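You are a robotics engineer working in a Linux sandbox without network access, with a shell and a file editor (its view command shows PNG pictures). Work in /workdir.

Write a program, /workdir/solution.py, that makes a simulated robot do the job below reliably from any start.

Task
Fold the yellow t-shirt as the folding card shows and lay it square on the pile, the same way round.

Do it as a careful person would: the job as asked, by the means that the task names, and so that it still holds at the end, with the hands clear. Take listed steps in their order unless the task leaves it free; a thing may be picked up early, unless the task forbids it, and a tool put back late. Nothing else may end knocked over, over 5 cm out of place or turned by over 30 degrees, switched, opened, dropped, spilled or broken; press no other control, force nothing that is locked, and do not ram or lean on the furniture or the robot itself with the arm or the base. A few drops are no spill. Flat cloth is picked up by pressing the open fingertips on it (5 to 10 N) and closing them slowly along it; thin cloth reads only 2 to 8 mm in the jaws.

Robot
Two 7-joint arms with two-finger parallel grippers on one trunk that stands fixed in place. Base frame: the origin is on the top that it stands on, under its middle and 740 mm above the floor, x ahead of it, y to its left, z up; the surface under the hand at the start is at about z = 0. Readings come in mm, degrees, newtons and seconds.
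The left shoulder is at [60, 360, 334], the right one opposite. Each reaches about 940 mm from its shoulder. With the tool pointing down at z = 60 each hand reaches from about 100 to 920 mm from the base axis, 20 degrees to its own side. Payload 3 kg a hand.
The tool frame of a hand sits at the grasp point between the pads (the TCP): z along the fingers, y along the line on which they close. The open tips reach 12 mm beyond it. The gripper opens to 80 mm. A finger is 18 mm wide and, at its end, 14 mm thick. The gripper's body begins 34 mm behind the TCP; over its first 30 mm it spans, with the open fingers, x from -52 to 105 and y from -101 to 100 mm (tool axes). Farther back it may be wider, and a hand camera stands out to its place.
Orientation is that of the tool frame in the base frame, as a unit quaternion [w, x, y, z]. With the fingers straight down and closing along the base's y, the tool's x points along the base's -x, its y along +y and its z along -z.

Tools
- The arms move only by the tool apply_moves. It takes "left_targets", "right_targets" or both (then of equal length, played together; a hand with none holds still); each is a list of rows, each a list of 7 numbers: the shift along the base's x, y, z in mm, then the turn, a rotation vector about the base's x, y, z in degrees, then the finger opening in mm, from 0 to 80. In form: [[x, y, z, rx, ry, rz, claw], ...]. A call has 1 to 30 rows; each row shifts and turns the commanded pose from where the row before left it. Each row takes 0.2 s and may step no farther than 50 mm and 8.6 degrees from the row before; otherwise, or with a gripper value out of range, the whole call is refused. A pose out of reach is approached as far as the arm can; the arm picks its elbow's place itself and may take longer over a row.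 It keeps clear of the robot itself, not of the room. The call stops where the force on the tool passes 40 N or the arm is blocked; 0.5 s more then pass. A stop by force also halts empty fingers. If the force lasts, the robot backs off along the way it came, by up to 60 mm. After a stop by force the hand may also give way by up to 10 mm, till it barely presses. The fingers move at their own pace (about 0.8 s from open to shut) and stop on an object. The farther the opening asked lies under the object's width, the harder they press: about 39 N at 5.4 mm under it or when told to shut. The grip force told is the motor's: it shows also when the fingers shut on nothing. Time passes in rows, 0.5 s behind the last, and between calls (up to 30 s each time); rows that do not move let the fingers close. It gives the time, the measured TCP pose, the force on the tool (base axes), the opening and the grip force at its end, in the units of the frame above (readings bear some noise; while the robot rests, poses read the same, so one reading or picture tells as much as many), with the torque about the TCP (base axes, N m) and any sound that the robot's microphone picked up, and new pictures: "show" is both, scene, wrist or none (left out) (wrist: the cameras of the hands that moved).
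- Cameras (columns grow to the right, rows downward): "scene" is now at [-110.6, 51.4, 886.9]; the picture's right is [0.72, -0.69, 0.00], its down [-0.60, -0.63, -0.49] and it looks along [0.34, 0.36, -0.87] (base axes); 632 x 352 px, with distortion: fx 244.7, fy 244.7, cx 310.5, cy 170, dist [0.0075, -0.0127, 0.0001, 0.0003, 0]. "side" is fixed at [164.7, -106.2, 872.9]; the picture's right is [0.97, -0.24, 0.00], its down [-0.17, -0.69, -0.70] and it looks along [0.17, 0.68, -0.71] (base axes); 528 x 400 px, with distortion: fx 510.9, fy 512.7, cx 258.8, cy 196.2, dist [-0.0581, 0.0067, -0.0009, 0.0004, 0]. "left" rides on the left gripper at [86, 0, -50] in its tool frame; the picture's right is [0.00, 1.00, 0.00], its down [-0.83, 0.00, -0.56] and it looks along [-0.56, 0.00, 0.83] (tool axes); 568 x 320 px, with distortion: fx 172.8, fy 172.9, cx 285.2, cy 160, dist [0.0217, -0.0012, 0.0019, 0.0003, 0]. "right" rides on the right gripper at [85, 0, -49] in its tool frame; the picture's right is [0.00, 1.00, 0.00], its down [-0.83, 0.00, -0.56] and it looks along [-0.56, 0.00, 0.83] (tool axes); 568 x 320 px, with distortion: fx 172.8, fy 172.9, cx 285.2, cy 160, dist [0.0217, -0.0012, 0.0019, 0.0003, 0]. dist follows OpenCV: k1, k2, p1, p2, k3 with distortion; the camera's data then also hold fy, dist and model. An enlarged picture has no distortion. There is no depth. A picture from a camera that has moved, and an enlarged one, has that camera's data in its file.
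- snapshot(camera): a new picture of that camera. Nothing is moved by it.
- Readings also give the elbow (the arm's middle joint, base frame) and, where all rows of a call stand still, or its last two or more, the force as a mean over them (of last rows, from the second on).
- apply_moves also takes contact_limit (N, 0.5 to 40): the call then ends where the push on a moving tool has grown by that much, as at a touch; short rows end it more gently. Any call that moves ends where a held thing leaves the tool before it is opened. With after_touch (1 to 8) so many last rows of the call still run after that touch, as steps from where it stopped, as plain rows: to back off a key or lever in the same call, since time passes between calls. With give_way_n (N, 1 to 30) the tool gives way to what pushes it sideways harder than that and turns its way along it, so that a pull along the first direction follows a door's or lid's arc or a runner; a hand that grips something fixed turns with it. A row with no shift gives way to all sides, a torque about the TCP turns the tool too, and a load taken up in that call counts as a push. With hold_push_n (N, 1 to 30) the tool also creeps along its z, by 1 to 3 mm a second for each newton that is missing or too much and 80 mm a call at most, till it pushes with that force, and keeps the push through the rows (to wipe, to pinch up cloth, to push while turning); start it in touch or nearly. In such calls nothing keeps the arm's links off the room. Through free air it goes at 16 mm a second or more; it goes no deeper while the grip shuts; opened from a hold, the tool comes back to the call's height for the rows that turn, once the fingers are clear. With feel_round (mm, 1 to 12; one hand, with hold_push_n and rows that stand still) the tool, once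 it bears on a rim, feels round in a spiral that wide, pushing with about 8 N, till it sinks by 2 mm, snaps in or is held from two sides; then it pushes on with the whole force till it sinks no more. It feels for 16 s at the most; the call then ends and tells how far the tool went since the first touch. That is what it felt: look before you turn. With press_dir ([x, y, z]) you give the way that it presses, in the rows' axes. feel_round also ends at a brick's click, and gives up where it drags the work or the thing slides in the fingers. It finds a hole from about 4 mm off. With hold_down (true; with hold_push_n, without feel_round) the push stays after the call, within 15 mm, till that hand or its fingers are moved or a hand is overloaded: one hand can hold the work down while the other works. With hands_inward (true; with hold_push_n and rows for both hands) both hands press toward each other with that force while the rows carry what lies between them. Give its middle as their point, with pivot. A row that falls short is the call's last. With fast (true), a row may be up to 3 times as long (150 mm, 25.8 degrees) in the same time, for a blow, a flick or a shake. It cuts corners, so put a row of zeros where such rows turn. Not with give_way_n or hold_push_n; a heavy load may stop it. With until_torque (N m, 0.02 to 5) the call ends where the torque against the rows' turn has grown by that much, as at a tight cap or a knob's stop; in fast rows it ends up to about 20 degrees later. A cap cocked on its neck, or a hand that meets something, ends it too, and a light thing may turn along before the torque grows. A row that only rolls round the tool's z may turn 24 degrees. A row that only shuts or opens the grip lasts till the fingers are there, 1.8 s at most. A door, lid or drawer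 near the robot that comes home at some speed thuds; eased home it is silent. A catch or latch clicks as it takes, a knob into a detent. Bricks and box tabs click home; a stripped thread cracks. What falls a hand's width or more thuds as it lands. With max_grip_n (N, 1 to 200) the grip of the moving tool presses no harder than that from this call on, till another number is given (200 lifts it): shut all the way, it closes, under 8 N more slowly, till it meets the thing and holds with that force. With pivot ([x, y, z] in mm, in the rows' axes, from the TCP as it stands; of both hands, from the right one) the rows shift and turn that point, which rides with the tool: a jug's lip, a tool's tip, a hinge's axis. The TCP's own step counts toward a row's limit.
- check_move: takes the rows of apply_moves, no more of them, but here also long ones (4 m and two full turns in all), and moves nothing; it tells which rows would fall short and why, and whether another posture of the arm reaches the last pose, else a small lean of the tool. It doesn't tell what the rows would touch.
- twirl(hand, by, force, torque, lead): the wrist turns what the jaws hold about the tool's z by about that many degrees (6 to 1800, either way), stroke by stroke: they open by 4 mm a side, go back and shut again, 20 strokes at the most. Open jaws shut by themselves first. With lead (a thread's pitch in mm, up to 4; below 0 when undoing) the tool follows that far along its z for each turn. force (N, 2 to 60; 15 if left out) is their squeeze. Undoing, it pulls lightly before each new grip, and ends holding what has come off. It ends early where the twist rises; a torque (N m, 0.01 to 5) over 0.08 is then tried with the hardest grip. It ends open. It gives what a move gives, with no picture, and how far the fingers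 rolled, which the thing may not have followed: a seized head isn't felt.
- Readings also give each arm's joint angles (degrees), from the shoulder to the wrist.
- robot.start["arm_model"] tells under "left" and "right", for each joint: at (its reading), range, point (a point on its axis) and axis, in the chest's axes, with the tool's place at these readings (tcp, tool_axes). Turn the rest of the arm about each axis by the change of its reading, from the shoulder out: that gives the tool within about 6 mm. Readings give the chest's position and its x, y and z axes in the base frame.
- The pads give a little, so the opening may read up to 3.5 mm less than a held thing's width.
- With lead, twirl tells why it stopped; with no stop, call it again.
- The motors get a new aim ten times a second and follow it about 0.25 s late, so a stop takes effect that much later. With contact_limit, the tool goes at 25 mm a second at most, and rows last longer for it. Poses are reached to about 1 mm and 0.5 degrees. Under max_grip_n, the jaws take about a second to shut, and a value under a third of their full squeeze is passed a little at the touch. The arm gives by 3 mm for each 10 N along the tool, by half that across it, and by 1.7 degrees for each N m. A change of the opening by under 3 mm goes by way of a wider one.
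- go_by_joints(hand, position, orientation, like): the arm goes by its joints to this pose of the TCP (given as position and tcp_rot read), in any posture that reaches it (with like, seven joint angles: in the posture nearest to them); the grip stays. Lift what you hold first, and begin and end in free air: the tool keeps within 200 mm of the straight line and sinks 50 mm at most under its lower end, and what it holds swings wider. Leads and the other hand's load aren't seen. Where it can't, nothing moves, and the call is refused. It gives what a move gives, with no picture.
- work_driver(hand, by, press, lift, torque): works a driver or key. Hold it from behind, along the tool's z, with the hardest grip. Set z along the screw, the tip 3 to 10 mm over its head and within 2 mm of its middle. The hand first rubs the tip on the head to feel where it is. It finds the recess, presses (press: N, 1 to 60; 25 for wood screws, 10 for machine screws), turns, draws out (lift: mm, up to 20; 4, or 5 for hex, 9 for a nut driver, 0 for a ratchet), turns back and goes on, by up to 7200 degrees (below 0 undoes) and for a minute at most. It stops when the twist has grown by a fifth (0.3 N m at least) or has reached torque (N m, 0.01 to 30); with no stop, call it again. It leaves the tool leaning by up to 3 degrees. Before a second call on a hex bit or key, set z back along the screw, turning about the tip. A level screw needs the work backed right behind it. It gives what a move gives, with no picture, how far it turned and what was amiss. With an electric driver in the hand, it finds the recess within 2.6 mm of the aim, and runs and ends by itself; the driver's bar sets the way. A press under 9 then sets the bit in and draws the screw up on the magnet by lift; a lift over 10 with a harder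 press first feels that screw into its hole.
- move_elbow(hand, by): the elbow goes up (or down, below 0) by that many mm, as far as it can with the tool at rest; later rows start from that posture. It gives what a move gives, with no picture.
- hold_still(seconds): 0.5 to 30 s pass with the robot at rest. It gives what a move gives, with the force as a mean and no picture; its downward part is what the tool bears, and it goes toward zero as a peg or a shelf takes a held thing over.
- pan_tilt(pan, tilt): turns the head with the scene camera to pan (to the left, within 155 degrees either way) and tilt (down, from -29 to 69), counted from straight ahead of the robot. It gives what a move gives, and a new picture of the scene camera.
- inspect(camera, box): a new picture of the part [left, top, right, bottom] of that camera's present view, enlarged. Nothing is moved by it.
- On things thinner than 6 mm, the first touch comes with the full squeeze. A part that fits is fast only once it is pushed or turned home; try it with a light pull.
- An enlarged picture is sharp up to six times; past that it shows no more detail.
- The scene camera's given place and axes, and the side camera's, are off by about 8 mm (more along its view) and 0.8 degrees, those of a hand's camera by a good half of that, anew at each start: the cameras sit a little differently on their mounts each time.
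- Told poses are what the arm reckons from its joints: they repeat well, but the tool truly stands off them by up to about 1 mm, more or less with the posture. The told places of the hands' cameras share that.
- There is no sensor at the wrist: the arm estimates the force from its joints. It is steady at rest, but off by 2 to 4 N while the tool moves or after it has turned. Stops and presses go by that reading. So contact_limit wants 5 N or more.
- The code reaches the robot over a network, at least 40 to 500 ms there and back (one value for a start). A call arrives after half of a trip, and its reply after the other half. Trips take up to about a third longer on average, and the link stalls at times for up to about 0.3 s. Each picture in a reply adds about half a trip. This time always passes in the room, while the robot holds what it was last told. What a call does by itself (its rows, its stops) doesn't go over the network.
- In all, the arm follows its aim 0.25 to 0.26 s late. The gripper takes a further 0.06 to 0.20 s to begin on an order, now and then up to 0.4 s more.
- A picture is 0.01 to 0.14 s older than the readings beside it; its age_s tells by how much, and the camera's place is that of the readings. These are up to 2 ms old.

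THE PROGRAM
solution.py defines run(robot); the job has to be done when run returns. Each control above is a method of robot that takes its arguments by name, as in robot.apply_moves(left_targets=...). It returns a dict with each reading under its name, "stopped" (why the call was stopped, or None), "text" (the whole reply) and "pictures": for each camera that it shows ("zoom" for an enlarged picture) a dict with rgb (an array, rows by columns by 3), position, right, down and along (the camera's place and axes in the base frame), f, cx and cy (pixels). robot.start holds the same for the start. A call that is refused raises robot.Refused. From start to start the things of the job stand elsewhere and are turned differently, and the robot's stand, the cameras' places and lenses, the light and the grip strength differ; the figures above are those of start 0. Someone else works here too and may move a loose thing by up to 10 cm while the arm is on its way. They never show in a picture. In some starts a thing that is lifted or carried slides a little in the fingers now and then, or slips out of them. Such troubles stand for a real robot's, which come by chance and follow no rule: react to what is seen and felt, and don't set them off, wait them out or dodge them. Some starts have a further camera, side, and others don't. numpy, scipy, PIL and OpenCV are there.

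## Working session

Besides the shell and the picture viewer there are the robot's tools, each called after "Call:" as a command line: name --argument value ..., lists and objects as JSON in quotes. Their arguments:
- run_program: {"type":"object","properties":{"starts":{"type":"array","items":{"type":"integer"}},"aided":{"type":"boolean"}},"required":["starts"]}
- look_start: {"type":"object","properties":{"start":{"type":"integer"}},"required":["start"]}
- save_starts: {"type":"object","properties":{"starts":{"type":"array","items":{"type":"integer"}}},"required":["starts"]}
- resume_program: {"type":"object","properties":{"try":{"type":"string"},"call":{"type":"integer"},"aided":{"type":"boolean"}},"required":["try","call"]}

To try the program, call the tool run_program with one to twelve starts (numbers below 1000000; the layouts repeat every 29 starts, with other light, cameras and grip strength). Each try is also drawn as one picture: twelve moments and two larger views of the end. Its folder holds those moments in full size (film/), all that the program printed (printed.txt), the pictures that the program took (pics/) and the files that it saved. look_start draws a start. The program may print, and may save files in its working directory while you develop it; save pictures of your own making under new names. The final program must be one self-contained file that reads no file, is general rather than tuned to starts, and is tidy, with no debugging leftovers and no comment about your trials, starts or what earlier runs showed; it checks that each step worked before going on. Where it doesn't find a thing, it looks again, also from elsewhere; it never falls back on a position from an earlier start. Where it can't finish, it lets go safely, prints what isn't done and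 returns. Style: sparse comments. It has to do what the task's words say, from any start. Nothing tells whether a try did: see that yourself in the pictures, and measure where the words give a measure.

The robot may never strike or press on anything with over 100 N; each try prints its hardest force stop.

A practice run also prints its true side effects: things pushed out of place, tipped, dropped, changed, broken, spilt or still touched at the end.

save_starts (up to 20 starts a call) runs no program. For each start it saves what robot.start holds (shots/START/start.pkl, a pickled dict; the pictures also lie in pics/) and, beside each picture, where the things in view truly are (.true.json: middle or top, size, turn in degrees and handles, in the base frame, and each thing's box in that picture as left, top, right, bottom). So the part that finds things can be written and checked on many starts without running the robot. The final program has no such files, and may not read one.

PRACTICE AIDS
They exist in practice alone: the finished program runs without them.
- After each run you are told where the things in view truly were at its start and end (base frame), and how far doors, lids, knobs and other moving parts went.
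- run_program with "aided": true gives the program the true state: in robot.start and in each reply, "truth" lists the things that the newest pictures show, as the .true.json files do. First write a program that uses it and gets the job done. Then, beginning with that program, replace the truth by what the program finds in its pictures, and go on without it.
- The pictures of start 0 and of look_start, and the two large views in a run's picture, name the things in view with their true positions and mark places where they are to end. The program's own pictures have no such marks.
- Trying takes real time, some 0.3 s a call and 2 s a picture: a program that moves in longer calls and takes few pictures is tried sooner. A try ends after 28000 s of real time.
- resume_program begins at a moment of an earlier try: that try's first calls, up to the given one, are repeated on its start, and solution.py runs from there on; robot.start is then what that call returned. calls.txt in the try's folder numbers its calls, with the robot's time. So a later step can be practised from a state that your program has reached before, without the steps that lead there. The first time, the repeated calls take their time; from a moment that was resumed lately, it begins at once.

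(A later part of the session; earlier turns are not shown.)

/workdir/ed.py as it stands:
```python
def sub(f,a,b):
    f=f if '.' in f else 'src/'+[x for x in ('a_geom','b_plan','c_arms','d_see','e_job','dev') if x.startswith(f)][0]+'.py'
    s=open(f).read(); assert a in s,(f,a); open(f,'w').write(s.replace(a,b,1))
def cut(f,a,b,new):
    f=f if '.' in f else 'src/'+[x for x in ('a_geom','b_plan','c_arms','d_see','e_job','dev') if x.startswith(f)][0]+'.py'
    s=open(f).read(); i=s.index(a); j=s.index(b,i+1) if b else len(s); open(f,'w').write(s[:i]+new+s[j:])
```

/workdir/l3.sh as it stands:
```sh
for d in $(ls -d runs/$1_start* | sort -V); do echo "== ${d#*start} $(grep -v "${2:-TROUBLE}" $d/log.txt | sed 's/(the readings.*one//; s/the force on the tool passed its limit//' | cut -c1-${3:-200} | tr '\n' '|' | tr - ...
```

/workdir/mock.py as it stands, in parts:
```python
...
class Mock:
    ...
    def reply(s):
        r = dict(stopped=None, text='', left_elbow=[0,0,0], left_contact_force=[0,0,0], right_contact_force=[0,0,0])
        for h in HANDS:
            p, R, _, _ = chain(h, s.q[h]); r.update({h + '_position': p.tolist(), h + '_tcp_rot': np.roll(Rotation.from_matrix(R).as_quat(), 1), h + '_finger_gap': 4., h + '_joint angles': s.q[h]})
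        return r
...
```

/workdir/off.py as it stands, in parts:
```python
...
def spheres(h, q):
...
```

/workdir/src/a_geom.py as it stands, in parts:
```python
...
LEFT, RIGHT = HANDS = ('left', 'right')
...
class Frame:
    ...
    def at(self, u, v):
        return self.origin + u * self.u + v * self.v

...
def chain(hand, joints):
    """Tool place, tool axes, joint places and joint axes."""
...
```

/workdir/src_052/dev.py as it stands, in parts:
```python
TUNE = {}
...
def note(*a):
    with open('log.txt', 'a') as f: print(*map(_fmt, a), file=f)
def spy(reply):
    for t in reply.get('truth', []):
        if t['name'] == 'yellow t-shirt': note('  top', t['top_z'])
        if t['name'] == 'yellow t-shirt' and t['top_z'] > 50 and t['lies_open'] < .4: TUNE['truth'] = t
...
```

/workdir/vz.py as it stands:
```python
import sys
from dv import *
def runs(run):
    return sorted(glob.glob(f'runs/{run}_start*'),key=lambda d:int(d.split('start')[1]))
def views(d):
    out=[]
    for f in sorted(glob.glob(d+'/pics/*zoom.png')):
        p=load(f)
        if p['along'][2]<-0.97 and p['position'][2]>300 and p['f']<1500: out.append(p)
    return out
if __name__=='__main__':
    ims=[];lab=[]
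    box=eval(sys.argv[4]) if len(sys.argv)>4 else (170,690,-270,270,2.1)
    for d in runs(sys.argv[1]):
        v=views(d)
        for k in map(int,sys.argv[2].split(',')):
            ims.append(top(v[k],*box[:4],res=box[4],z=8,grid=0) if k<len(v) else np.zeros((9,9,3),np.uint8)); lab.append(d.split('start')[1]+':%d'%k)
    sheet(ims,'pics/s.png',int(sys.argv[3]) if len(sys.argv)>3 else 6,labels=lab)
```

Call:
run_program --starts '[377,384,378,398,386,392,385,379,382,387,388,390]'

```text
start 377: the program ran to its end; ended at 130 s after 59 calls; force stops 0; side effects: none; picture: runs/055_start377/film.png
truly, at the start (base frame, mm): yellow t-shirt middle [436.0, 451.0, 2.0], its own corners (two of the hem, then the upper outer ends) [[193.0, 600.0, 2.0], [217.0, 268.0, 2.0], [568.0, 207.0, 3.0], [533.0, 710.0, 3.0]], the middle of its top edge [638.0, 465.0, 2.0], 100% lying open; black thumb nut middle [436.0, -46.0, 70.0], turned -90.0 degrees; small wire guard middle [350.0, 40.0, 77.0], turned -90.0 degrees; spinner nut middle [350.0, 40.0, 61.0], turned -90.0 degrees; leaflet middle [689.0, -50.0, 133.0], turned -90.0 degrees; cracked propeller middle [350.0, 40.0, 40.0], turned -70.0 degrees; exhaust fan middle [350.0, 40.0, 37.0], turned -90.0 degrees; black thumb nut middle [264.0, 126.0, 70.0], turned -90.0 degrees; folded red t-shirt middle [275.0, 783.0, 31.0], turned -83.0 degrees; folded blue t-shirt middle [287.0, 792.0, 10.0], turned -85.0 degrees; scrap tray middle [472.0, -200.0, 13.0], turned -90.0 degrees
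truly, at the end (base frame, mm): yellow t-shirt middle [421.0, 359.0, 8.0], its own corners (two of the hem, then the upper outer ends) [[198.0, 329.0, 21.0], [196.0, 409.0, 7.0], [537.0, 335.0, 5.0], [521.0, 360.0, 39.0]], the middle of its top edge [618.0, 358.0, 2.0], 56% lying open; black thumb nut middle [264.0, 126.0, 70.0], turned -90.0 degrees; small wire guard middle [350.0, 40.0, 77.0], turned -90.0 degrees; spinner nut middle [350.0, 40.0, 61.0], turned -90.0 degrees; cracked propeller middle [350.0, 40.0, 40.0], turned -70.0 degrees; exhaust fan middle [350.0, 40.0, 37.0], turned -90.0 degrees; folded red t-shirt middle [275.0, 783.0, 31.0], turned -83.0 degrees; folded blue t-shirt middle [287.0, 792.0, 10.0], turned -85.0 degrees; black thumb nut middle [436.0, -46.0, 70.0], turned -90.0 degrees
Not done: fold the hem up; turn it over; lay it square on the pile (a pose is out of reach)

start 384: the program ran to its end; ended at 254 s after 117 calls; force stops 0; side effects: none; picture: runs/055_start384/film.png
truly, at the start (base frame, mm): yellow t-shirt middle [402.0, 425.0, 2.0], its own corners (two of the hem, then the upper outer ends) [[161.0, 578.0, 2.0], [181.0, 245.0, 2.0], [532.0, 180.0, 3.0], [502.0, 684.0, 3.0]], the middle of its top edge [605.0, 437.0, 2.0], 100% lying open; leaflet middle [639.0, -50.0, 133.0], turned -90.0 degrees; black thumb nut middle [386.0, -46.0, 70.0], turned -90.0 degrees; small wire guard middle [300.0, 40.0, 77.0], turned -90.0 degrees; spinner nut middle [300.0, 40.0, 61.0], turned -90.0 degrees; cracked propeller middle [300.0, 40.0, 40.0], turned -70.0 degrees; exhaust fan middle [300.0, 40.0, 37.0], turned -90.0 degrees; black thumb nut middle [214.0, 126.0, 70.0], turned -90.0 degrees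; scrap tray middle [422.0, -200.0, 13.0], turned -90.0 degrees; folded red t-shirt middle [274.0, 839.0, 31.0], turned -56.0 degrees; folded blue t-shirt middle [279.0, 844.0, 10.0], turned -59.0 degrees
truly, at the end (base frame, mm): yellow t-shirt middle [304.0, 788.0, 41.0], its own corners (two of the hem, then the upper outer ends) [[307.0, 674.0, 2.0], [440.0, 740.0, 11.0], [343.0, 780.0, 15.0], [320.0, 835.0, 43.0]], the middle of its top edge [335.0, 916.0, 43.0], 35% lying open; folded red t-shirt middle [266.0, 849.0, 31.0], turned -58.0 degrees; folded blue t-shirt middle [277.0, 846.0, 10.0], turned -59.0 degrees; worm shaft middle [340.0, -641.0, 19.0], turned -90.0 degrees; folding card middle [630.0, 899.0, 107.0], turned -90.0 degrees; shaft rest middle [340.0, -640.0, 11.0], turned -90.0 degrees

start 378: the program ran to its end; ended at 288 s after 111 calls; force stops 0; side effects: none; picture: runs/055_start378/film.png
truly, at the start (base frame, mm): yellow t-shirt middle [436.0, 301.0, 2.0], its own corners (two of the hem, then the upper outer ends) [[193.0, 450.0, 2.0], [217.0, 118.0, 2.0], [568.0, 57.0, 3.0], [533.0, 560.0, 3.0]], the middle of its top edge [638.0, 315.0, 2.0], 100% lying open; folded red t-shirt middle [249.0, 595.0, 31.0], turned -64.0 degrees; folded blue t-shirt middle [256.0, 601.0, 10.0], turned -67.0 degrees; small wire guard middle [350.0, -110.0, 77.0], turned -90.0 degrees; cracked propeller middle [350.0, -110.0, 40.0], turned -70.0 degrees; exhaust fan middle [350.0, -110.0, 37.0], turned -90.0 degrees; black thumb nut middle [436.0, -196.0, 70.0], turned -90.0 degrees; leaflet middle [689.0, -200.0, 133.0], turned -90.0 degrees; folding card middle [657.0, 755.0, 107.0], turned -91.0 degrees
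truly, at the end (base frame, mm): yellow t-shirt middle [244.0, 596.0, 54.0], its own corners (two of the hem, then the upper outer ends) [[297.0, 683.0, 49.0], [340.0, 620.0, 54.0], [262.0, 634.0, 63.0], [277.0, 590.0, 47.0]], the middle of its top edge [332.0, 656.0, 44.0], 29% lying open; folded red t-shirt middle [249.0, 595.0, 31.0], turned -64.0 degrees; folded blue t-shirt middle [256.0, 601.0, 10.0], turned -67.0 degrees; black thumb nut middle [436.0, -196.0, 70.0], turned -90.0 degrees; scrap tray middle [472.0, -350.0, 13.0], turned -90.0 degrees; new propeller middle [270.0, -335.0, 13.0], turned -93.0 degrees

start 398: the program crashed; ended at 0 s after 0 calls; force stops 0; side effects: none; picture: runs/055_start398/film.png
truly, at the start (base frame, mm): yellow t-shirt middle [436.0, 300.0, 2.0], its own corners (two of the hem, then the upper outer ends) [[193.0, 450.0, 2.0], [217.0, 118.0, 2.0], [568.0, 57.0, 3.0], [533.0, 560.0, 3.0]], the middle of its top edge [639.0, 315.0, 2.0], 100% lying open; folded red t-shirt middle [260.0, 601.0, 31.0], turned -119.0 degrees; folded blue t-shirt middle [268.0, 604.0, 10.0], turned -122.0 degrees; small wire guard middle [350.0, -110.0, 77.0], turned -90.0 degrees; spinner nut middle [350.0, -110.0, 61.0], turned -90.0 degrees; black thumb nut middle [264.0, -24.0, 70.0], turned -90.0 degrees; cracked propeller middle [350.0, -110.0, 40.0], turned -70.0 degrees; exhaust fan middle [350.0, -110.0, 37.0], turned -90.0 degrees; black thumb nut middle [436.0, -196.0, 70.0], turned -90.0 degrees; leaflet middle [689.0, -200.0, 133.0], turned -90.0 degrees; folding card middle [649.0, 738.0, 107.0], turned -94.0 degrees
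truly, at the end (base frame, mm): yellow t-shirt middle [436.0, 300.0, 2.0], its own corners (two of the hem, then the upper outer ends) [[193.0, 450.0, 2.0], [217.0, 118.0, 2.0], [568.0, 57.0, 3.0], [533.0, 560.0, 3.0]], the middle of its top edge [639.0, 315.0, 2.0], 100% lying open; folded red t-shirt middle [260.0, 601.0, 31.0], turned -119.0 degrees; folded blue t-shirt middle [268.0, 604.0, 10.0], turned -122.0 degrees; small wire guard middle [350.0, -110.0, 77.0], turned -90.0 degrees; spinner nut middle [350.0, -110.0, 61.0], turned -90.0 degrees; black thumb nut middle [264.0, -24.0, 70.0], turned -90.0 degrees; cracked propeller middle [350.0, -110.0, 40.0], turned -70.0 degrees; exhaust fan middle [350.0, -110.0, 37.0], turned -90.0 degrees; black thumb nut middle [436.0, -196.0, 70.0], turned -90.0 degrees; leaflet middle [689.0, -200.0, 133.0], turned -90.0 degrees; folding card middle [649.0, 738.0, 107.0], turned -94.0 degrees
Traceback (most recent call last):
  File "solution.py", line 827, in run
    setup(job)  # dbg
    ~~~~~^^^^^
  File "solution.py", line 865, in setup
    TUNE.update([dict(), dict(aside=3, inset=24)][V[lid(job.robot)]], look=1); note('tune', V[lid(job.robot)])
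                                                  ~^^^^^^^^^^^^^^^^
KeyError: 18

start 386: the program ran to its end; ended at 226 s after 110 calls; force stops 0; side effects: none; picture: runs/055_start386/film.png
truly, at the start (base frame, mm): yellow t-shirt middle [436.0, 301.0, 2.0], its own corners (two of the hem, then the upper outer ends) [[193.0, 450.0, 2.0], [217.0, 118.0, 2.0], [568.0, 57.0, 3.0], [533.0, 560.0, 3.0]], the middle of its top edge [638.0, 315.0, 2.0], 100% lying open; folded red t-shirt middle [209.0, 610.0, 31.0], turned -78.0 degrees; small wire guard middle [350.0, -110.0, 77.0], turned -90.0 degrees; spinner nut middle [350.0, -110.0, 61.0], turned -90.0 degrees; folded blue t-shirt middle [219.0, 623.0, 10.0], turned -81.0 degrees; black thumb nut middle [264.0, -24.0, 70.0], turned -90.0 degrees; cracked propeller middle [350.0, -110.0, 40.0], turned -70.0 degrees; exhaust fan middle [350.0, -110.0, 37.0], turned -90.0 degrees; black thumb nut middle [436.0, -196.0, 70.0], turned -90.0 degrees; leaflet middle [689.0, -200.0, 133.0], turned -90.0 degrees; folding card middle [665.0, 731.0, 107.0], turned -99.0 degrees
truly, at the end (base frame, mm): yellow t-shirt middle [204.0, 610.0, 52.0], its own corners (two of the hem, then the upper outer ends) [[279.0, 663.0, 51.0], [309.0, 586.0, 54.0], [230.0, 644.0, 62.0], [244.0, 595.0, 47.0]], the middle of its top edge [304.0, 647.0, 43.0], 29% lying open; folded red t-shirt middle [209.0, 610.0, 31.0], turned -78.0 degrees; folded blue t-shirt middle [219.0, 623.0, 10.0], turned -81.0 degrees; black thumb nut middle [436.0, -196.0, 70.0], turned -90.0 degrees; scrap tray middle [472.0, -350.0, 13.0], turned -90.0 degrees; new propeller middle [270.0, -335.0, 13.0], turned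 -93.0 degrees

start 392: the program crashed; ended at 0 s after 0 calls; force stops 0; side effects: none; picture: runs/055_start392/film.png
truly, at the start (base frame, mm): yellow t-shirt middle [436.0, 0.0, 2.0], its own corners (two of the hem, then the upper outer ends) [[193.0, 150.0, 2.0], [217.0, -182.0, 2.0], [568.0, -243.0, 3.0], [533.0, 260.0, 3.0]], the middle of its top edge [639.0, 15.0, 2.0], 100% lying open; folding card middle [682.0, 401.0, 107.0], turned -92.0 degrees; small wire guard middle [350.0, -410.0, 77.0], turned -90.0 degrees; spinner nut middle [350.0, -410.0, 61.0], turned -90.0 degrees; leaflet middle [689.0, -500.0, 133.0], turned -90.0 degrees; black thumb nut middle [436.0, -496.0, 70.0], turned -90.0 degrees; cracked propeller middle [350.0, -410.0, 40.0], turned -70.0 degrees; exhaust fan middle [350.0, -410.0, 37.0], turned -90.0 degrees; black thumb nut middle [264.0, -324.0, 70.0], turned -90.0 degrees; folded red t-shirt middle [386.0, 389.0, 31.0], turned -69.0 degrees; folded blue t-shirt middle [395.0, 398.0, 10.0], turned -72.0 degrees
truly, at the end (base frame, mm): yellow t-shirt middle [436.0, 0.0, 2.0], its own corners (two of the hem, then the upper outer ends) [[193.0, 150.0, 2.0], [217.0, -182.0, 2.0], [568.0, -243.0, 3.0], [533.0, 260.0, 3.0]], the middle of its top edge [639.0, 15.0, 2.0], 100% lying open; folding card middle [682.0, 401.0, 107.0], turned -92.0 degrees; small wire guard middle [350.0, -410.0, 77.0], turned -90.0 degrees; spinner nut middle [350.0, -410.0, 61.0], turned -90.0 degrees; leaflet middle [689.0, -500.0, 133.0], turned -90.0 degrees; black thumb nut middle [436.0, -496.0, 70.0], turned -90.0 degrees; cracked propeller middle [350.0, -410.0, 40.0], turned -70.0 degrees; exhaust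 fan middle [350.0, -410.0, 37.0], turned -90.0 degrees; black thumb nut middle [264.0, -324.0, 70.0], turned -90.0 degrees; folded red t-shirt middle [386.0, 389.0, 31.0], turned -69.0 degrees; folded blue t-shirt middle [395.0, 398.0, 10.0], turned -72.0 degrees
Traceback (most recent call last):
  File "solution.py", line 827, in run
    setup(job)  # dbg
    ~~~~~^^^^^
  File "solution.py", line 865, in setup
    TUNE.update([dict(), dict(aside=3, inset=24)][V[lid(job.robot)]], look=1); note('tune', V[lid(job.robot)])
                                                  ~^^^^^^^^^^^^^^^^
KeyError: 23

start 385: the program crashed; ended at 0 s after 0 calls; force stops 0; side effects: none; picture: runs/055_start385/film.png
truly, at the start (base frame, mm): yellow t-shirt middle [436.0, 0.0, 2.0], its own corners (two of the hem, then the upper outer ends) [[193.0, 150.0, 2.0], [217.0, -182.0, 2.0], [568.0, -243.0, 3.0], [533.0, 260.0, 3.0]], the middle of its top edge [639.0, 15.0, 2.0], 100% lying open; folding card middle [684.0, 407.0, 107.0], turned -92.0 degrees; small wire guard middle [350.0, -410.0, 77.0], turned -90.0 degrees; spinner nut middle [350.0, -410.0, 61.0], turned -90.0 degrees; cracked propeller middle [350.0, -410.0, 40.0], turned -70.0 degrees; folded red t-shirt middle [422.0, 392.0, 31.0], turned -78.0 degrees; exhaust fan middle [350.0, -410.0, 37.0], turned -90.0 degrees; black thumb nut middle [436.0, -496.0, 70.0], turned -90.0 degrees; folded blue t-shirt middle [432.0, 404.0, 10.0], turned -81.0 degrees; leaflet middle [689.0, -500.0, 133.0], turned -90.0 degrees
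truly, at the end (base frame, mm): yellow t-shirt middle [436.0, 0.0, 2.0], its own corners (two of the hem, then the upper outer ends) [[193.0, 150.0, 2.0], [217.0, -182.0, 2.0], [568.0, -243.0, 3.0], [533.0, 260.0, 3.0]], the middle of its top edge [639.0, 15.0, 2.0], 100% lying open; folding card middle [684.0, 407.0, 107.0], turned -92.0 degrees; small wire guard middle [350.0, -410.0, 77.0], turned -90.0 degrees; spinner nut middle [350.0, -410.0, 61.0], turned -90.0 degrees; cracked propeller middle [350.0, -410.0, 40.0], turned -70.0 degrees; folded red t-shirt middle [422.0, 392.0, 31.0], turned -78.0 degrees; exhaust fan middle [350.0, -410.0, 37.0], turned -90.0 degrees; black thumb nut middle [436.0, -496.0, 70.0], turned -90.0 degrees; folded blue t-shirt middle [432.0, 404.0, 10.0], turned -81.0 degrees; leaflet middle [689.0, -500.0, 133.0], turned -90.0 degrees
Traceback (most recent call last):
  File "solution.py", line 827, in run
    setup(job)  # dbg
    ~~~~~^^^^^
  File "solution.py", line 865, in setup
    TUNE.update([dict(), dict(aside=3, inset=24)][V[lid(job.robot)]], look=1); note('tune', V[lid(job.robot)])
                                                  ~^^^^^^^^^^^^^^^^
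KeyError: 23

start 379: the program ran to its end; ended at 193 s after 95 calls; force stops 2, the hardest at 44 N; side effects: none; picture: runs/055_start379/film.png
truly, at the start (base frame, mm): yellow t-shirt middle [436.0, 0.0, 2.0], its own corners (two of the hem, then the upper outer ends) [[193.0, 150.0, 2.0], [217.0, -182.0, 2.0], [568.0, -243.0, 3.0], [533.0, 260.0, 3.0]], the middle of its top edge [639.0, 15.0, 2.0], 100% lying open; folding card middle [676.0, 371.0, 107.0], turned -86.0 degrees; folded red t-shirt middle [344.0, 392.0, 31.0], turned -120.0 degrees; folded blue t-shirt middle [352.0, 395.0, 10.0], turned -123.0 degrees; small wire guard middle [350.0, -410.0, 77.0], turned -90.0 degrees; leaflet middle [689.0, -500.0, 133.0], turned -90.0 degrees; black thumb nut middle [436.0, -496.0, 70.0], turned -90.0 degrees; black thumb nut middle [264.0, -324.0, 70.0], turned -90.0 degrees; cracked propeller middle [350.0, -410.0, 40.0], turned -70.0 degrees; exhaust fan middle [350.0, -410.0, 37.0], turned -90.0 degrees
truly, at the end (base frame, mm): yellow t-shirt middle [340.0, 401.0, 54.0], its own corners (two of the hem, then the upper outer ends) [[444.0, 403.0, 59.0], [407.0, 327.0, 48.0], [371.0, 429.0, 57.0], [351.0, 370.0, 47.0]], the middle of its top edge [438.0, 352.0, 43.0], 28% lying open; folded red t-shirt middle [344.0, 392.0, 31.0], turned -120.0 degrees; folded blue t-shirt middle [352.0, 395.0, 10.0], turned -123.0 degrees; small wire guard middle [350.0, -410.0, 77.0], turned -90.0 degrees; black thumb nut middle [436.0, -496.0, 70.0], turned -90.0 degrees; spinner nut middle [350.0, -410.0, 61.0], turned -90.0 degrees; cracked propeller middle [350.0, -410.0, 40.0], turned -70.0 degrees; black thumb nut middle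 [264.0, -324.0, 70.0], turned -90.0 degrees; folding card middle [676.0, 371.0, 107.0], turned -86.0 degrees; exhaust fan middle [350.0, -410.0, 37.0], turned -90.0 degrees
Not done: lay it square on the pile (stopped in row 3 (left hand): the force on the tool passed its limit at 40 N (the readings are from after the stop); the commanded pose is now the measured one)

start 382: the program crashed; ended at 0 s after 0 calls; force stops 0; side effects: none; picture: runs/055_start382/film.png
truly, at the start (base frame, mm): yellow t-shirt middle [436.0, 0.0, 2.0], its own corners (two of the hem, then the upper outer ends) [[193.0, 150.0, 2.0], [217.0, -182.0, 2.0], [568.0, -243.0, 3.0], [533.0, 260.0, 3.0]], the middle of its top edge [639.0, 15.0, 2.0], 100% lying open; folding card middle [672.0, 443.0, 107.0], turned -90.0 degrees; leaflet middle [689.0, -500.0, 133.0], turned -90.0 degrees; small wire guard middle [350.0, -410.0, 77.0], turned -90.0 degrees; black thumb nut middle [436.0, -496.0, 70.0], turned -90.0 degrees; spinner nut middle [350.0, -410.0, 61.0], turned -90.0 degrees; cracked propeller middle [350.0, -410.0, 40.0], turned -70.0 degrees; exhaust fan middle [350.0, -410.0, 37.0], turned -90.0 degrees; black thumb nut middle [264.0, -324.0, 70.0], turned -90.0 degrees; folded red t-shirt middle [343.0, 375.0, 31.0], turned -101.0 degrees; folded blue t-shirt middle [353.0, 373.0, 10.0], turned -104.0 degrees
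truly, at the end (base frame, mm): yellow t-shirt middle [436.0, 0.0, 2.0], its own corners (two of the hem, then the upper outer ends) [[193.0, 150.0, 2.0], [217.0, -182.0, 2.0], [568.0, -243.0, 3.0], [533.0, 260.0, 3.0]], the middle of its top edge [639.0, 15.0, 2.0], 100% lying open; folding card middle [672.0, 443.0, 107.0], turned -90.0 degrees; leaflet middle [689.0, -500.0, 133.0], turned -90.0 degrees; small wire guard middle [350.0, -410.0, 77.0], turned -90.0 degrees; black thumb nut middle [436.0, -496.0, 70.0], turned -90.0 degrees; spinner nut middle [350.0, -410.0, 61.0], turned -90.0 degrees; cracked propeller middle [350.0, -410.0, 40.0], turned -70.0 degrees; exhaust fan middle [350.0, -410.0, 37.0], turned -90.0 degrees; black thumb nut middle [264.0, -324.0, 70.0], turned -90.0 degrees; folded red t-shirt middle [343.0, 375.0, 31.0], turned -101.0 degrees; folded blue t-shirt middle [353.0, 373.0, 10.0], turned -104.0 degrees
Traceback (most recent call last):
  File "solution.py", line 827, in run
    setup(job)  # dbg
    ~~~~~^^^^^
  File "solution.py", line 865, in setup
    TUNE.update([dict(), dict(aside=3, inset=24)][V[lid(job.robot)]], look=1); note('tune', V[lid(job.robot)])
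                                                  ~^^^^^^^^^^^^^^^^
KeyError: 23

start 387: the program ran to its end; ended at 222 s after 107 calls; force stops 0; side effects: none; picture: runs/055_start387/film.png
truly, at the start (base frame, mm): yellow t-shirt middle [436.0, 1.0, 2.0], its own corners (two of the hem, then the upper outer ends) [[193.0, 150.0, 2.0], [217.0, -182.0, 2.0], [568.0, -243.0, 3.0], [533.0, 260.0, 3.0]], the middle of its top edge [639.0, 15.0, 2.0], 100% lying open; folding card middle [664.0, 400.0, 107.0], turned -98.0 degrees; folded red t-shirt middle [335.0, 371.0, 31.0], turned -100.0 degrees; folded blue t-shirt middle [345.0, 368.0, 10.0], turned -102.0 degrees; small wire guard middle [350.0, -410.0, 77.0], turned -90.0 degrees; black thumb nut middle [264.0, -324.0, 70.0], turned -90.0 degrees; cracked propeller middle [350.0, -410.0, 40.0], turned -70.0 degrees; exhaust fan middle [350.0, -410.0, 37.0], turned -90.0 degrees; black thumb nut middle [436.0, -496.0, 70.0], turned -90.0 degrees; leaflet middle [689.0, -500.0, 133.0], turned -90.0 degrees
truly, at the end (base frame, mm): yellow t-shirt middle [320.0, 373.0, 53.0], its own corners (two of the hem, then the upper outer ends) [[411.0, 398.0, 51.0], [407.0, 329.0, 49.0], [344.0, 391.0, 64.0], [345.0, 339.0, 47.0]], the middle of its top edge [427.0, 355.0, 44.0], 28% lying open; small wire guard middle [350.0, -410.0, 77.0], turned -90.0 degrees; black thumb nut middle [436.0, -496.0, 70.0], turned -90.0 degrees; cracked propeller middle [350.0, -410.0, 40.0], turned -70.0 degrees; exhaust fan middle [350.0, -410.0, 37.0], turned -90.0 degrees; black thumb nut middle [264.0, -324.0, 70.0], turned -90.0 degrees; folded red t-shirt middle [335.0, 371.0, 31.0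], turned -100.0 degrees; folded blue t-shirt middle [345.0, 368.0, 10.0], turned -102.0 degrees; folding card middle [664.0, 400.0, 107.0], turned -98.0 degrees; leaflet middle [689.0, -500.0, 133.0], turned -90.0 degrees

start 388: the program ran to its end; ended at 217 s after 102 calls; force stops 0; side effects: none; picture: runs/055_start388/film.png
truly, at the start (base frame, mm): yellow t-shirt middle [436.0, 1.0, 2.0], its own corners (two of the hem, then the upper outer ends) [[193.0, 150.0, 2.0], [217.0, -182.0, 2.0], [568.0, -243.0, 3.0], [533.0, 260.0, 3.0]], the middle of its top edge [639.0, 15.0, 2.0], 100% lying open; folding card middle [665.0, 418.0, 107.0], turned -89.0 degrees; leaflet middle [689.0, -500.0, 133.0], turned -90.0 degrees; folded red t-shirt middle [347.0, 392.0, 31.0], turned -94.0 degrees; folded blue t-shirt middle [357.0, 391.0, 10.0], turned -97.0 degrees; small wire guard middle [350.0, -410.0, 77.0], turned -90.0 degrees; cracked propeller middle [350.0, -410.0, 40.0], turned -70.0 degrees; exhaust fan middle [350.0, -410.0, 37.0], turned -90.0 degrees; black thumb nut middle [264.0, -324.0, 70.0], turned -90.0 degrees
truly, at the end (base frame, mm): yellow t-shirt middle [335.0, 396.0, 53.0], its own corners (two of the hem, then the upper outer ends) [[421.0, 459.0, 50.0], [419.0, 341.0, 49.0], [374.0, 418.0, 60.0], [362.0, 367.0, 47.0]], the middle of its top edge [448.0, 400.0, 43.0], 30% lying open; small wire guard middle [350.0, -410.0, 77.0], turned -90.0 degrees; black thumb nut middle [436.0, -496.0, 70.0], turned -90.0 degrees; cracked propeller middle [350.0, -410.0, 40.0], turned -70.0 degrees; exhaust fan middle [350.0, -410.0, 37.0], turned -90.0 degrees; black thumb nut middle [264.0, -324.0, 70.0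], turned -90.0 degrees; folded red t-shirt middle [347.0, 393.0, 31.0], turned -94.0 degrees; folded blue t-shirt middle [357.0, 391.0, 10.0], turned -97.0 degrees; folding card middle [665.0, 418.0, 107.0], turned -89.0 degrees; leaflet middle [689.0, -500.0, 133.0], turned -90.0 degrees

start 390: the program ran to its end; ended at 241 s after 102 calls; force stops 0; side effects: none; picture: runs/055_start390/film.png
truly, at the start (base frame, mm): yellow t-shirt middle [436.0, 1.0, 2.0], its own corners (two of the hem, then the upper outer ends) [[193.0, 150.0, 2.0], [217.0, -182.0, 2.0], [568.0, -243.0, 3.0], [533.0, 260.0, 3.0]], the middle of its top edge [639.0, 15.0, 2.0], 100% lying open; small wire guard middle [350.0, -410.0, 77.0], turned -90.0 degrees; spinner nut middle [350.0, -410.0, 61.0], turned -90.0 degrees; black thumb nut middle [436.0, -496.0, 70.0], turned -90.0 degrees; leaflet middle [689.0, -500.0, 133.0], turned -90.0 degrees; folded red t-shirt middle [351.0, 371.0, 31.0], turned -88.0 degrees; folding card middle [668.0, 419.0, 107.0], turned -96.0 degrees; cracked propeller middle [350.0, -410.0, 40.0], turned -70.0 degrees; exhaust fan middle [350.0, -410.0, 37.0], turned -90.0 degrees; black thumb nut middle [264.0, -324.0, 70.0], turned -90.0 degrees; folded blue t-shirt middle [361.0, 376.0, 10.0], turned -91.0 degrees
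truly, at the end (base frame, mm): yellow t-shirt middle [334.0, 376.0, 51.0], its own corners (two of the hem, then the upper outer ends) [[399.0, 410.0, 46.0], [313.0, 459.0, 50.0], [444.0, 265.0, 4.0], [370.0, 344.0, 45.0]], the middle of its top edge [452.0, 393.0, 43.0], 33% lying open; small wire guard middle [350.0, -410.0, 77.0], turned -90.0 degrees; black thumb nut middle [436.0, -496.0, 70.0], turned -90.0 degrees; spinner nut middle [350.0, -410.0, 61.0], turned -90.0 degrees; cracked propeller middle [350.0, -410.0, 40.0], turned -70.0 degrees; exhaust fan middle [350.0, -410.0, 37.0], turned -90.0 degrees; black thumb nut middle [264.0, -324.0, 70.0], turned -90.0 degrees; folded red t-shirt middle [351.0, 371.0, 31.0], turned -88.0 degrees; folded blue t-shirt middle [361.0, 376.0, 10.0], turned -91.0 degrees; folding card middle [668.0, 419.0, 107.0], turned -96.0 degrees; leaflet middle [689.0, -500.0, 133.0], turned -90.0 degrees
```

```bash
cd /workdir; cat > v1.py <<'E'
V = [dict(), dict(aside=3, inset=24)]
def setup(job):
    k = int(job.robot.start['left_position'][0] * 10) % len(V); TUNE.update(V[k], look=1); note('tune', k)
E
sh l3.sh 055 'mount\|spread\|^pile\|half\|lower' 170 2>/dev/null | grep -v '^== [0-9]* $'; python vs.py 055 384,378,386,379,387,388,390 packet,bundle,ready,after 8 200
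```

```text
== 377 tune 1|shut [3.4 3.4]|shut [2.9 3.5]|strip [403 445] 87 [427 192] [[192 195 191 188 191]]|slid [-8.1 6.6] 1.4 397 [[186 196 191 187 171]]|back 100 collar [723 384]|shut [4.9 4.4]|j [100 -26 -138 158 -89 16 -45] [64 55 2 81 -5 44 -19]|!! [right hand out of reach, approached as far as the arm can: row 8 (row 8: the arm would meet the robot's body; short by 10 mm and 1 degrees)] [[242 450 56] [64 -22|TROUBLE a pose is out of reach|
== 378 tune 1|shut [4.2 3.4]|shut [2.9 3.6]|strip [468 265] 0.9 [437 188] [[185 188 189 186 186]]|slid [-9.3 6.7] 1.7 415 [[186 186 185 186 187]]|back 53 collar [742 238]|shut [6.7 4.4]|j [11 16 4 169 18 -7 -93] [58 38 2 116 -6 26 -24]|packet [574 232] 0.8 [232 185] [[232 186]]|shut [6.5 6.7]|j|bundle [464 224] 177 [215 186] [[215 188]]|ready [1.4 -1.8] 1.3 [219 189] [[219 191]] alpha 105|shut [7.3]|placed [9.7 0.1] 3.5 [217 194] [[-97 121] [-98 107]]|after [8.8 3.6] 3.6 [218 201] [[-99 120] [-98 109]]|
== 379 tune 1|shut [4.5 3.1]|shut [2.8 3.9]|strip [453 23] 2.8 [432 190] [[188 192 188 186 185]]|back -0 collar [669 33]|shut [3.9 4.8]|j|packet [546 26] 1.9 [236 186] [[236 191]]|shut [8.7 9]|j|bundle [431 12.3] 176 [210 186] [[210 189]]|ready [1.6 2.2] -0.8 [219 187] [[219 190]] alpha 140|shut [8.4]|!! [stopped in row 3 (left hand): at 40 N ] [[320 529 190] [0.1 -34 -40 169 -33 43 -5.9]] [[400 -430 400] [-11.3 -38 -0.4 144 -0.1 74 -11.4]]|!! [stopped in row 2 (left hand): at 44 N ] [[320 530 239] [-1.1 -42 -35 166 -30 54 -6.6]] [[400 -430 450] [-11.1 -39 -0.4 137 -0.1 82 -11.3]]|TROUBLE stopped in row 3 (left hand): at 40 N |
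== 384 tune 0|shut [4.3 3]|shut [3.3 4]|strip [375 419] 86 [433 192] [[194 192 194 188 185]]|slid [-7 6.5] 1.4 414 [[170 197 191 186 182]]|back 100 collar [742 363]|shut [5.6 3.6]|j [107 -25 -140 158 -86 14 -42] [63 52 2 88 -6 40 -21]|packet [532 352] -1.2 [225 195] [[225 198]]|nearer [469 352] -0.6 228|shut [8.2 5.9]|j|bundle [348 356] 180 [210 193] [[210 196]]|ready [-4.1 6.8] 3.4 [211 201] [[211 207]] alpha 97|shut [6.3]|placed [21 -37] -20 [181 275] [[-79 112] [-199 107]]|after [14.9 -43] -34 [223 247] [[-83 110] [-199 112]]|
== 386 tune 0|shut [4.1 3.7]|shut [4.1 3.3]|strip [463 269] -0.6 [435 185] [[182 186 186 183 183]]|slid [-7.5 7.5] 2.2 414 [[180 185 185 185 182]]|back 54 collar [742 241]|shut [4.4 6.3]|j [9 16 5 169 13 -7 -89] [57 38 2 115 -6 26 -24]|packet [571 225] 1.2 [233 183] [[233 188]]|shut [6.7 7]|j|bundle [447 217] 175 [217 186] [[217 189]]|ready [-5.1 -1.5] 3 [219 187] [[219 190]] alpha 119|shut [7]|placed [6.6 -0] 2.5 [210 201] [[-99 114] [-102 102]]|after [5.7 0.5] 3.5 [211 200] [[-103 114] [-102 104]]|
== 387 tune 1|shut [0 3.2]|shut [4.8]|shut [3.2 4.2]|strip [451 26] -0.5 [435 189] [[183 192 191 188 185]]|back -0 collar [669 24]|shut [4 4]|j|packet [544 24] -1 [237 187] [[237 189]]|shut [8.6 9]|j|bundle [426 19.3] 176 [217 182] [[217 187]]|ready [-1.6 1.4] 1.7 [220 185] [[220 188]] alpha 133|shut [8]|placed [-2.6 -4.1] -1.4 [213 187] [[-110 103] [-99 96]]|after [-4.1 -3.6] 0.3 [213 185] [[-111 103] [-99 95]]|
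== 388 tune 1|shut [3 3]|shut [2.4 3.3]|strip [449 17.7] 2.3 [428 190] [[192 192 191 186 185]]|back -0 collar [663 26]|shut [3.6 4.2]|j|packet [539 19.1] 2 [236 191] [[236 193]]|shut [7.2 7.8]|j|bundle [422 11.9] 178 [222 184] [[222 188]]|ready [-5.3 -0.4] 1.2 [220 190] [[220 192]] alpha 126|shut [8.1]|placed [2.5 -1.3] -0 [218 200] [[-107 112] [-102 101]]|after [2.1 0.5] 0.1 [219 203] [[-107 111] [-102 104]]|
== 390 tune 1|shut [3 3.5]|shut [3.5 3.9]|strip [450 30] -0 [429 186] [[173 180 191 188 182]]|back -0 collar [665 30]|shut [3.5 5.1]|j|packet [546 28] 3 [240 188] [[240 191]]|shut [6.4 8.7]|j|bundle [426 16.4] 184 [222 181] [[222 185]]|ready [3.5 -2.2] 4.1 [220 185] [[220 189]] alpha 119|shut [8.7]|placed [-0.1 -10.9] -8.6 [231 212] [[-104 113] [-141 97]]|after [-2.6 -7.1] -8.7 [237 213] [[-109 113] [-140 100]]|
```

View /workdir/pics/s.png

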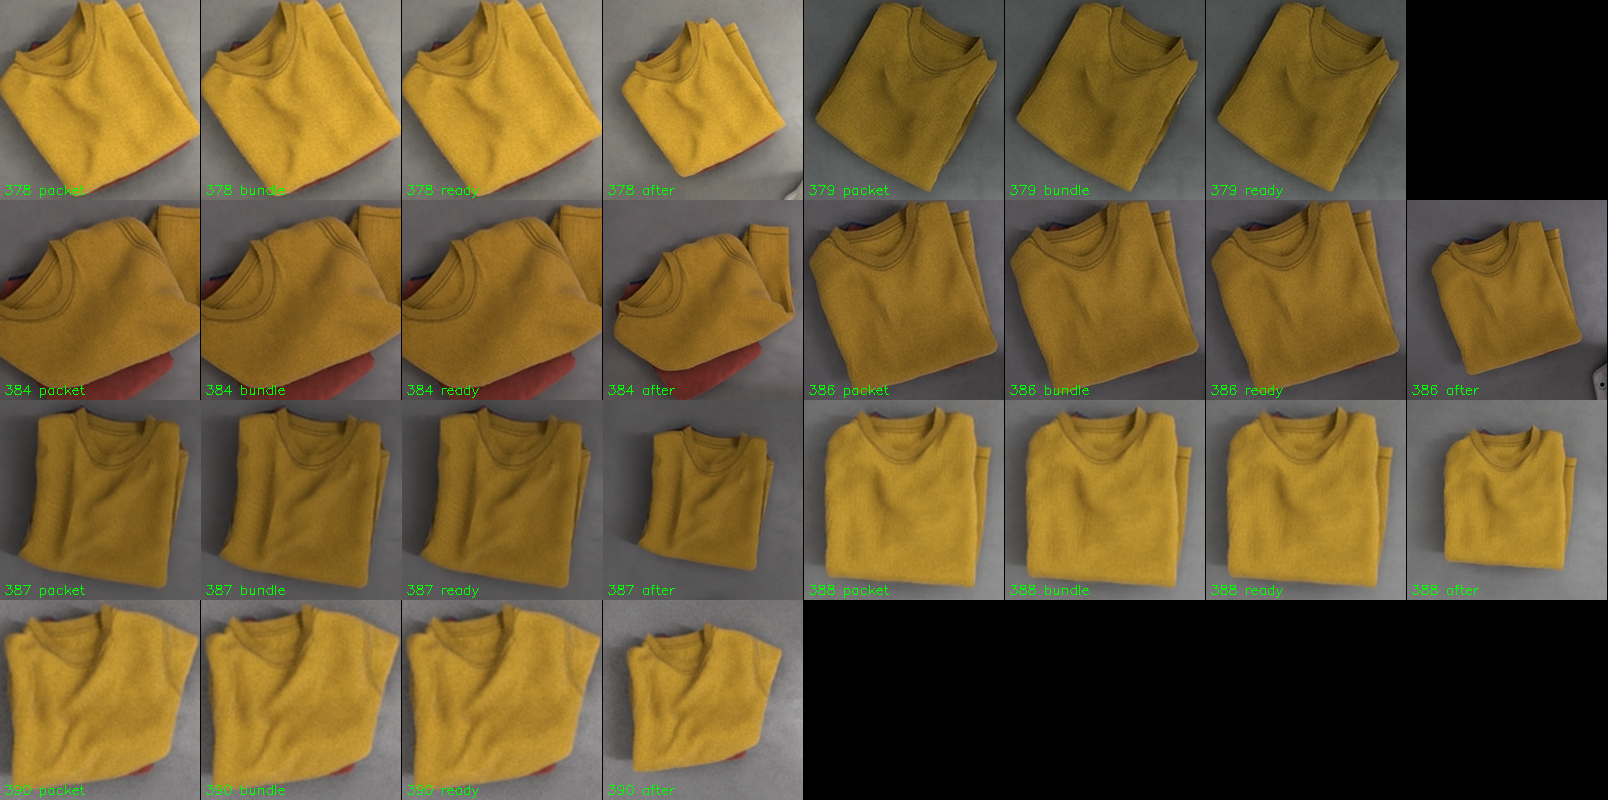

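```bash
cd /workdir; cat vs.py; for d in runs/055_start{378,379,384,386,387,388,390}; do echo $d $(ls $d/pics/*zoom.png | wc -l) $(grep -c '^pile\|^half\|^strip\|^slid\|^packet\|^nearer\|^bundle\|^ready\|^placed\|^after' $d/log.txt); done
```

```text
import sys
from vz import *
# usage: vs.py RUN starts 'stage,stage' cols px ; stages: half strip bundle ready placed after (last look before that log line)
def yc(p,z):
    r_,g,b=np.moveaxis(p['rgb'].astype(float),-1,0); m=((r_>1.7*b+10)&(g>.55*r_)&(g>1.45*b)&(r_>40)).astype(np.uint8)
    n,l,st,ce=cv2.connectedComponentsWithStats(m); k=1+st[1:,4].argmax(); j,i=st[k,0]+st[k,2]/2,st[k,1]+st[k,3]/2
    ray=p['along']+p['right']*(j-p['cx'])/p['f']+p['down']*(i-p['cy'])/p['f']; return p['position']+ray*(z-p['position'][2])/ray[2]
Z=dict(packet=18,nearer=18,sleeve=6,half=4,strip=10,bundle=18,ready=18,placed=58,after=58)
ims=[];lab=[];px=int(sys.argv[5])
for d in runs(sys.argv[1]):
    s=d.split('start')[1]
    if sys.argv[2]!='all' and s not in sys.argv[2].split(','): continue
    v=[load(f) for f in sorted(glob.glob(d+'/pics/*zoom.png'))]; at={}; k=-1
    for l in open(d+'/log.txt'):
        w=l.split()[0]
        if w in('top','look'): k+=1; t=l.split()[1]
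        else: at[w]=(k,t if k>=0 else '')
    for st in sys.argv[3].split(','):
        if st not in at: ims.append(np.zeros((9,9,3),np.uint8)); lab.append(''); continue
        p=v[at[st][0]]; z=Z.get(st,58); c=yc(p,z); hf=140 if st in('strip','bundle','ready','packet','nearer') else 160
        if st in('strip','half','sleeve') and 'full' not in sys.argv: c=c+([130,0,0] if c[1]<380 else [0,130,0]); hf=120 if st=="strip" else 190
        elif st in('strip','half','sleeve'): hf=240
        ims.append(top(p,c[0]-hf,c[0]+hf,c[1]-hf,c[1]+hf,res=2*hf/px,z=z,grid=0)); lab.append(f'{s} {st} {at[st][1]}')
sheet(ims,'pics/s.png',int(sys.argv[4]),labels=lab)
runs/055_start378 13 10
runs/055_start379 10 7
runs/055_start384 14 11
runs/055_start386 13 10
runs/055_start387 12 9
runs/055_start388 12 9
runs/055_start390 12 9
```

```bash
cd /workdir; python - <<'E'
from ed import *
sub('vs.py', """        if w in('top','look'): k+=1; t=l.split()[1]
""", """        if w in('top','look'): k+=1; t=l.split()[1]
        elif '055' in d: k+={'mount':3}.get(w,w in 'pile half strip slid packet nearer bundle ready placed after'.split()); at[w]=(k,'')
""")
sub('dev', """    for t in reply.get('truth', []):""", """    if 'truth' not in reply: note('look -')
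    for t in reply.get('truth', []):""")
E
python vs.py 055 384,378,386,379,387,388,390 strip,packet,bundle,ready 8 200
```

```text
(no output)
```

View /workdir/pics/s.png

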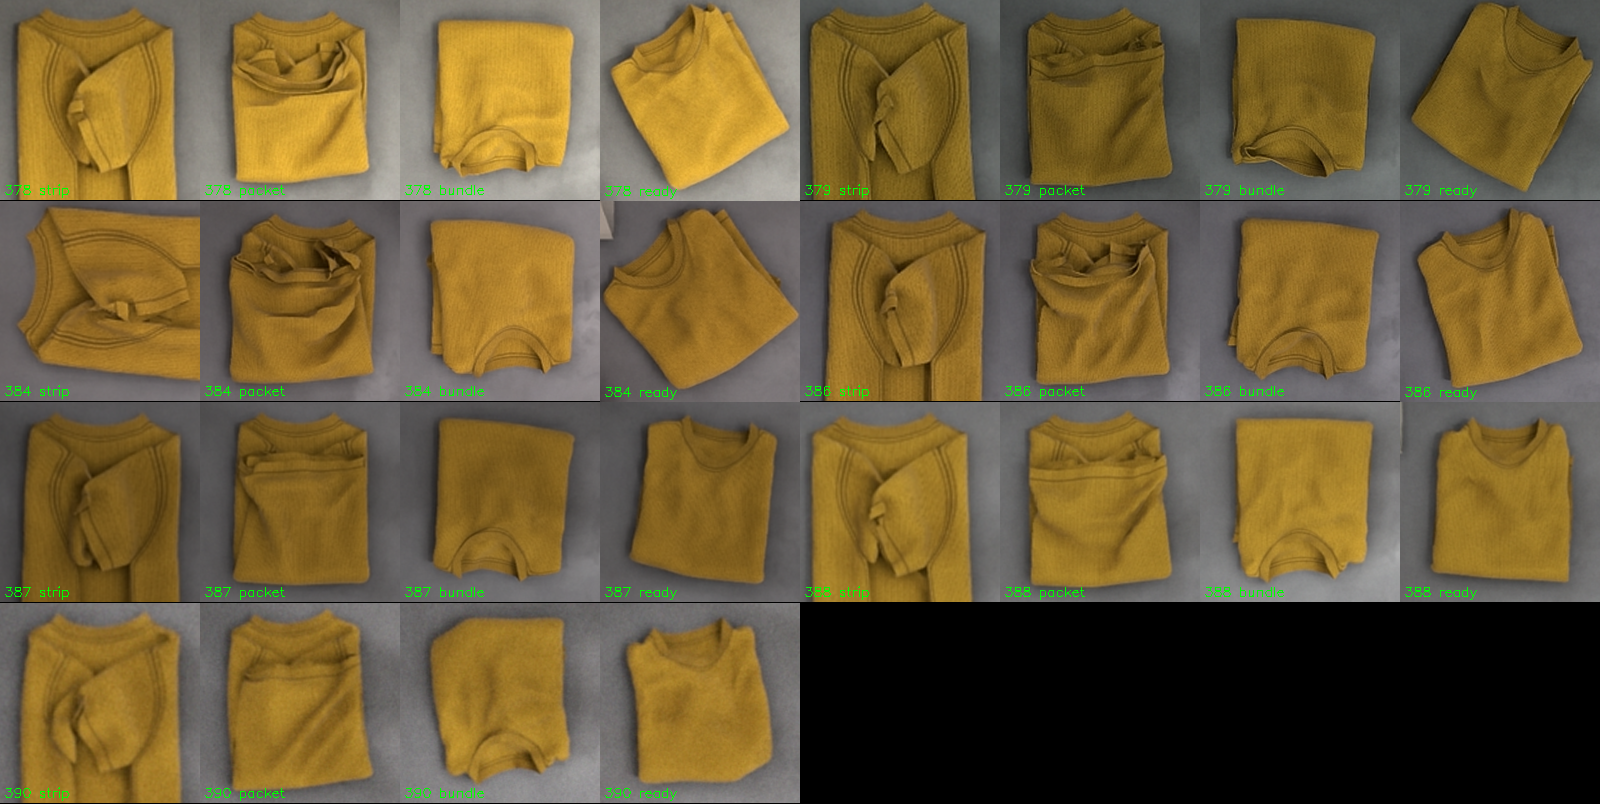

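```bash
cd /workdir; cat > m7.py <<'E'
exec(open('off.py').read())
for q in ([0.1,-34,-40,169,-33,43,-5.9],[-1.1,-42,-35,166,-30,54,-6.6]):
    p,R,P,A=chain(LEFT,np.array(q,float)); S=spheres(LEFT,np.array(q,float)); k=np.argsort(-(S[:,1]+S[:,3]))[:3]; print('tcp',p,np.round(R.T*100),[(int(i),S[i],round(S[i,1]+S[i,3])) for i in k])
E
python m7.py; (echo 2 5 10 11 12 13 16 22 23 24 17 26 4 25 | xargs -n1 -P2 python mock.py) 2>&1 | sed 's/{.*}//' | cut -c1-200; tail -5 runs/055_start379/calls.txt; grep -h "^ready\|^pile" runs/055_start379/log.txt
```

```text
tcp [322. 529. 191.] [[-100.   -6.    0.]
 [  -6.  100.    1.]
 [  -0.    1. -100.]] [(17, array([318., 600., 256.,  30.]), 630), (16, array([320., 564., 255.,  30.]), 594), (12, array([322., 527., 321.,  52.]), 579)]
tcp [323. 530. 240.] [[-100.   -6.    0.]
 [  -6.  100.    2.]
 [  -1.    2. -100.]] [(17, array([319., 600., 305.,  30.]), 630), (16, array([321., 564., 305.,  30.]), 594), (12, array([323., 527., 370.,  52.]), 579)]
5 [0. 0.] a 124 back 0  smooth lwall=11
2 [0. 0.] a 140 back 0  hem lcard=11 | turn lcard=8 | stack lwall=-8 | smooth lwall=-8 lwallJ=-6
11 [0. 0.] a 126 back 0  
10 [0. 0.] a 133 back 0  turn lcard=13 | smooth lwall=7
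12 [0. 0.] a 135 back 0  stack lwall=-18 | smooth lwall=-17 lwallJ=-15
13 [0. 0.] a 119 back 0  
16 [0. 0.] a 105 back 0  
22 [0. 0.] a 100 back 0  
23 [0. 0.] a 104 back 0  stack lwall=7 | smooth lwall=6 lwallJ=8
24 [0. 0.] a 126 back 0  smooth lwall=-9
17 [   0. -100.] a 90 back 0  flip lwallJ=-4 lpole=-7 | side lwallJ=13 lpile=13 rcard=7 | hem arms=0 lfront=12 rfront=13 | turn lfront=8 rfrontJ=10 rfront=10
26 [   0. -100.] a 90 back 0  flip lwallJ=-4 lpole=-7 rcard=7 | side lwallJ=13 rcard=-6 | hem arms=0 lfront=12 rfront=13 | turn lfront=8 rfrontJ=10 rfront=10 | stackS lwallJ=13 lwall=13
4 [  0. 100.] a 103 back 0  side lleaf=1 | hem arms=-5
25 [  0. 100.] a 140 back 0  side lleaf=1 | hem arms=-5 | stack lwall=2 | smooth lwall=4 lwallJ=5
91 187.6 s apply_moves
92 189.1 s apply_moves
93 190.9 s apply_moves
94 191.9 s apply_moves
95 193.0 s apply_moves
pile [341 395] -29 [212 173]
pile [341 395] -29 [211 173]
ready [1.6 2.2] -0.8 [219 187] [[219 190]] alpha 140
```

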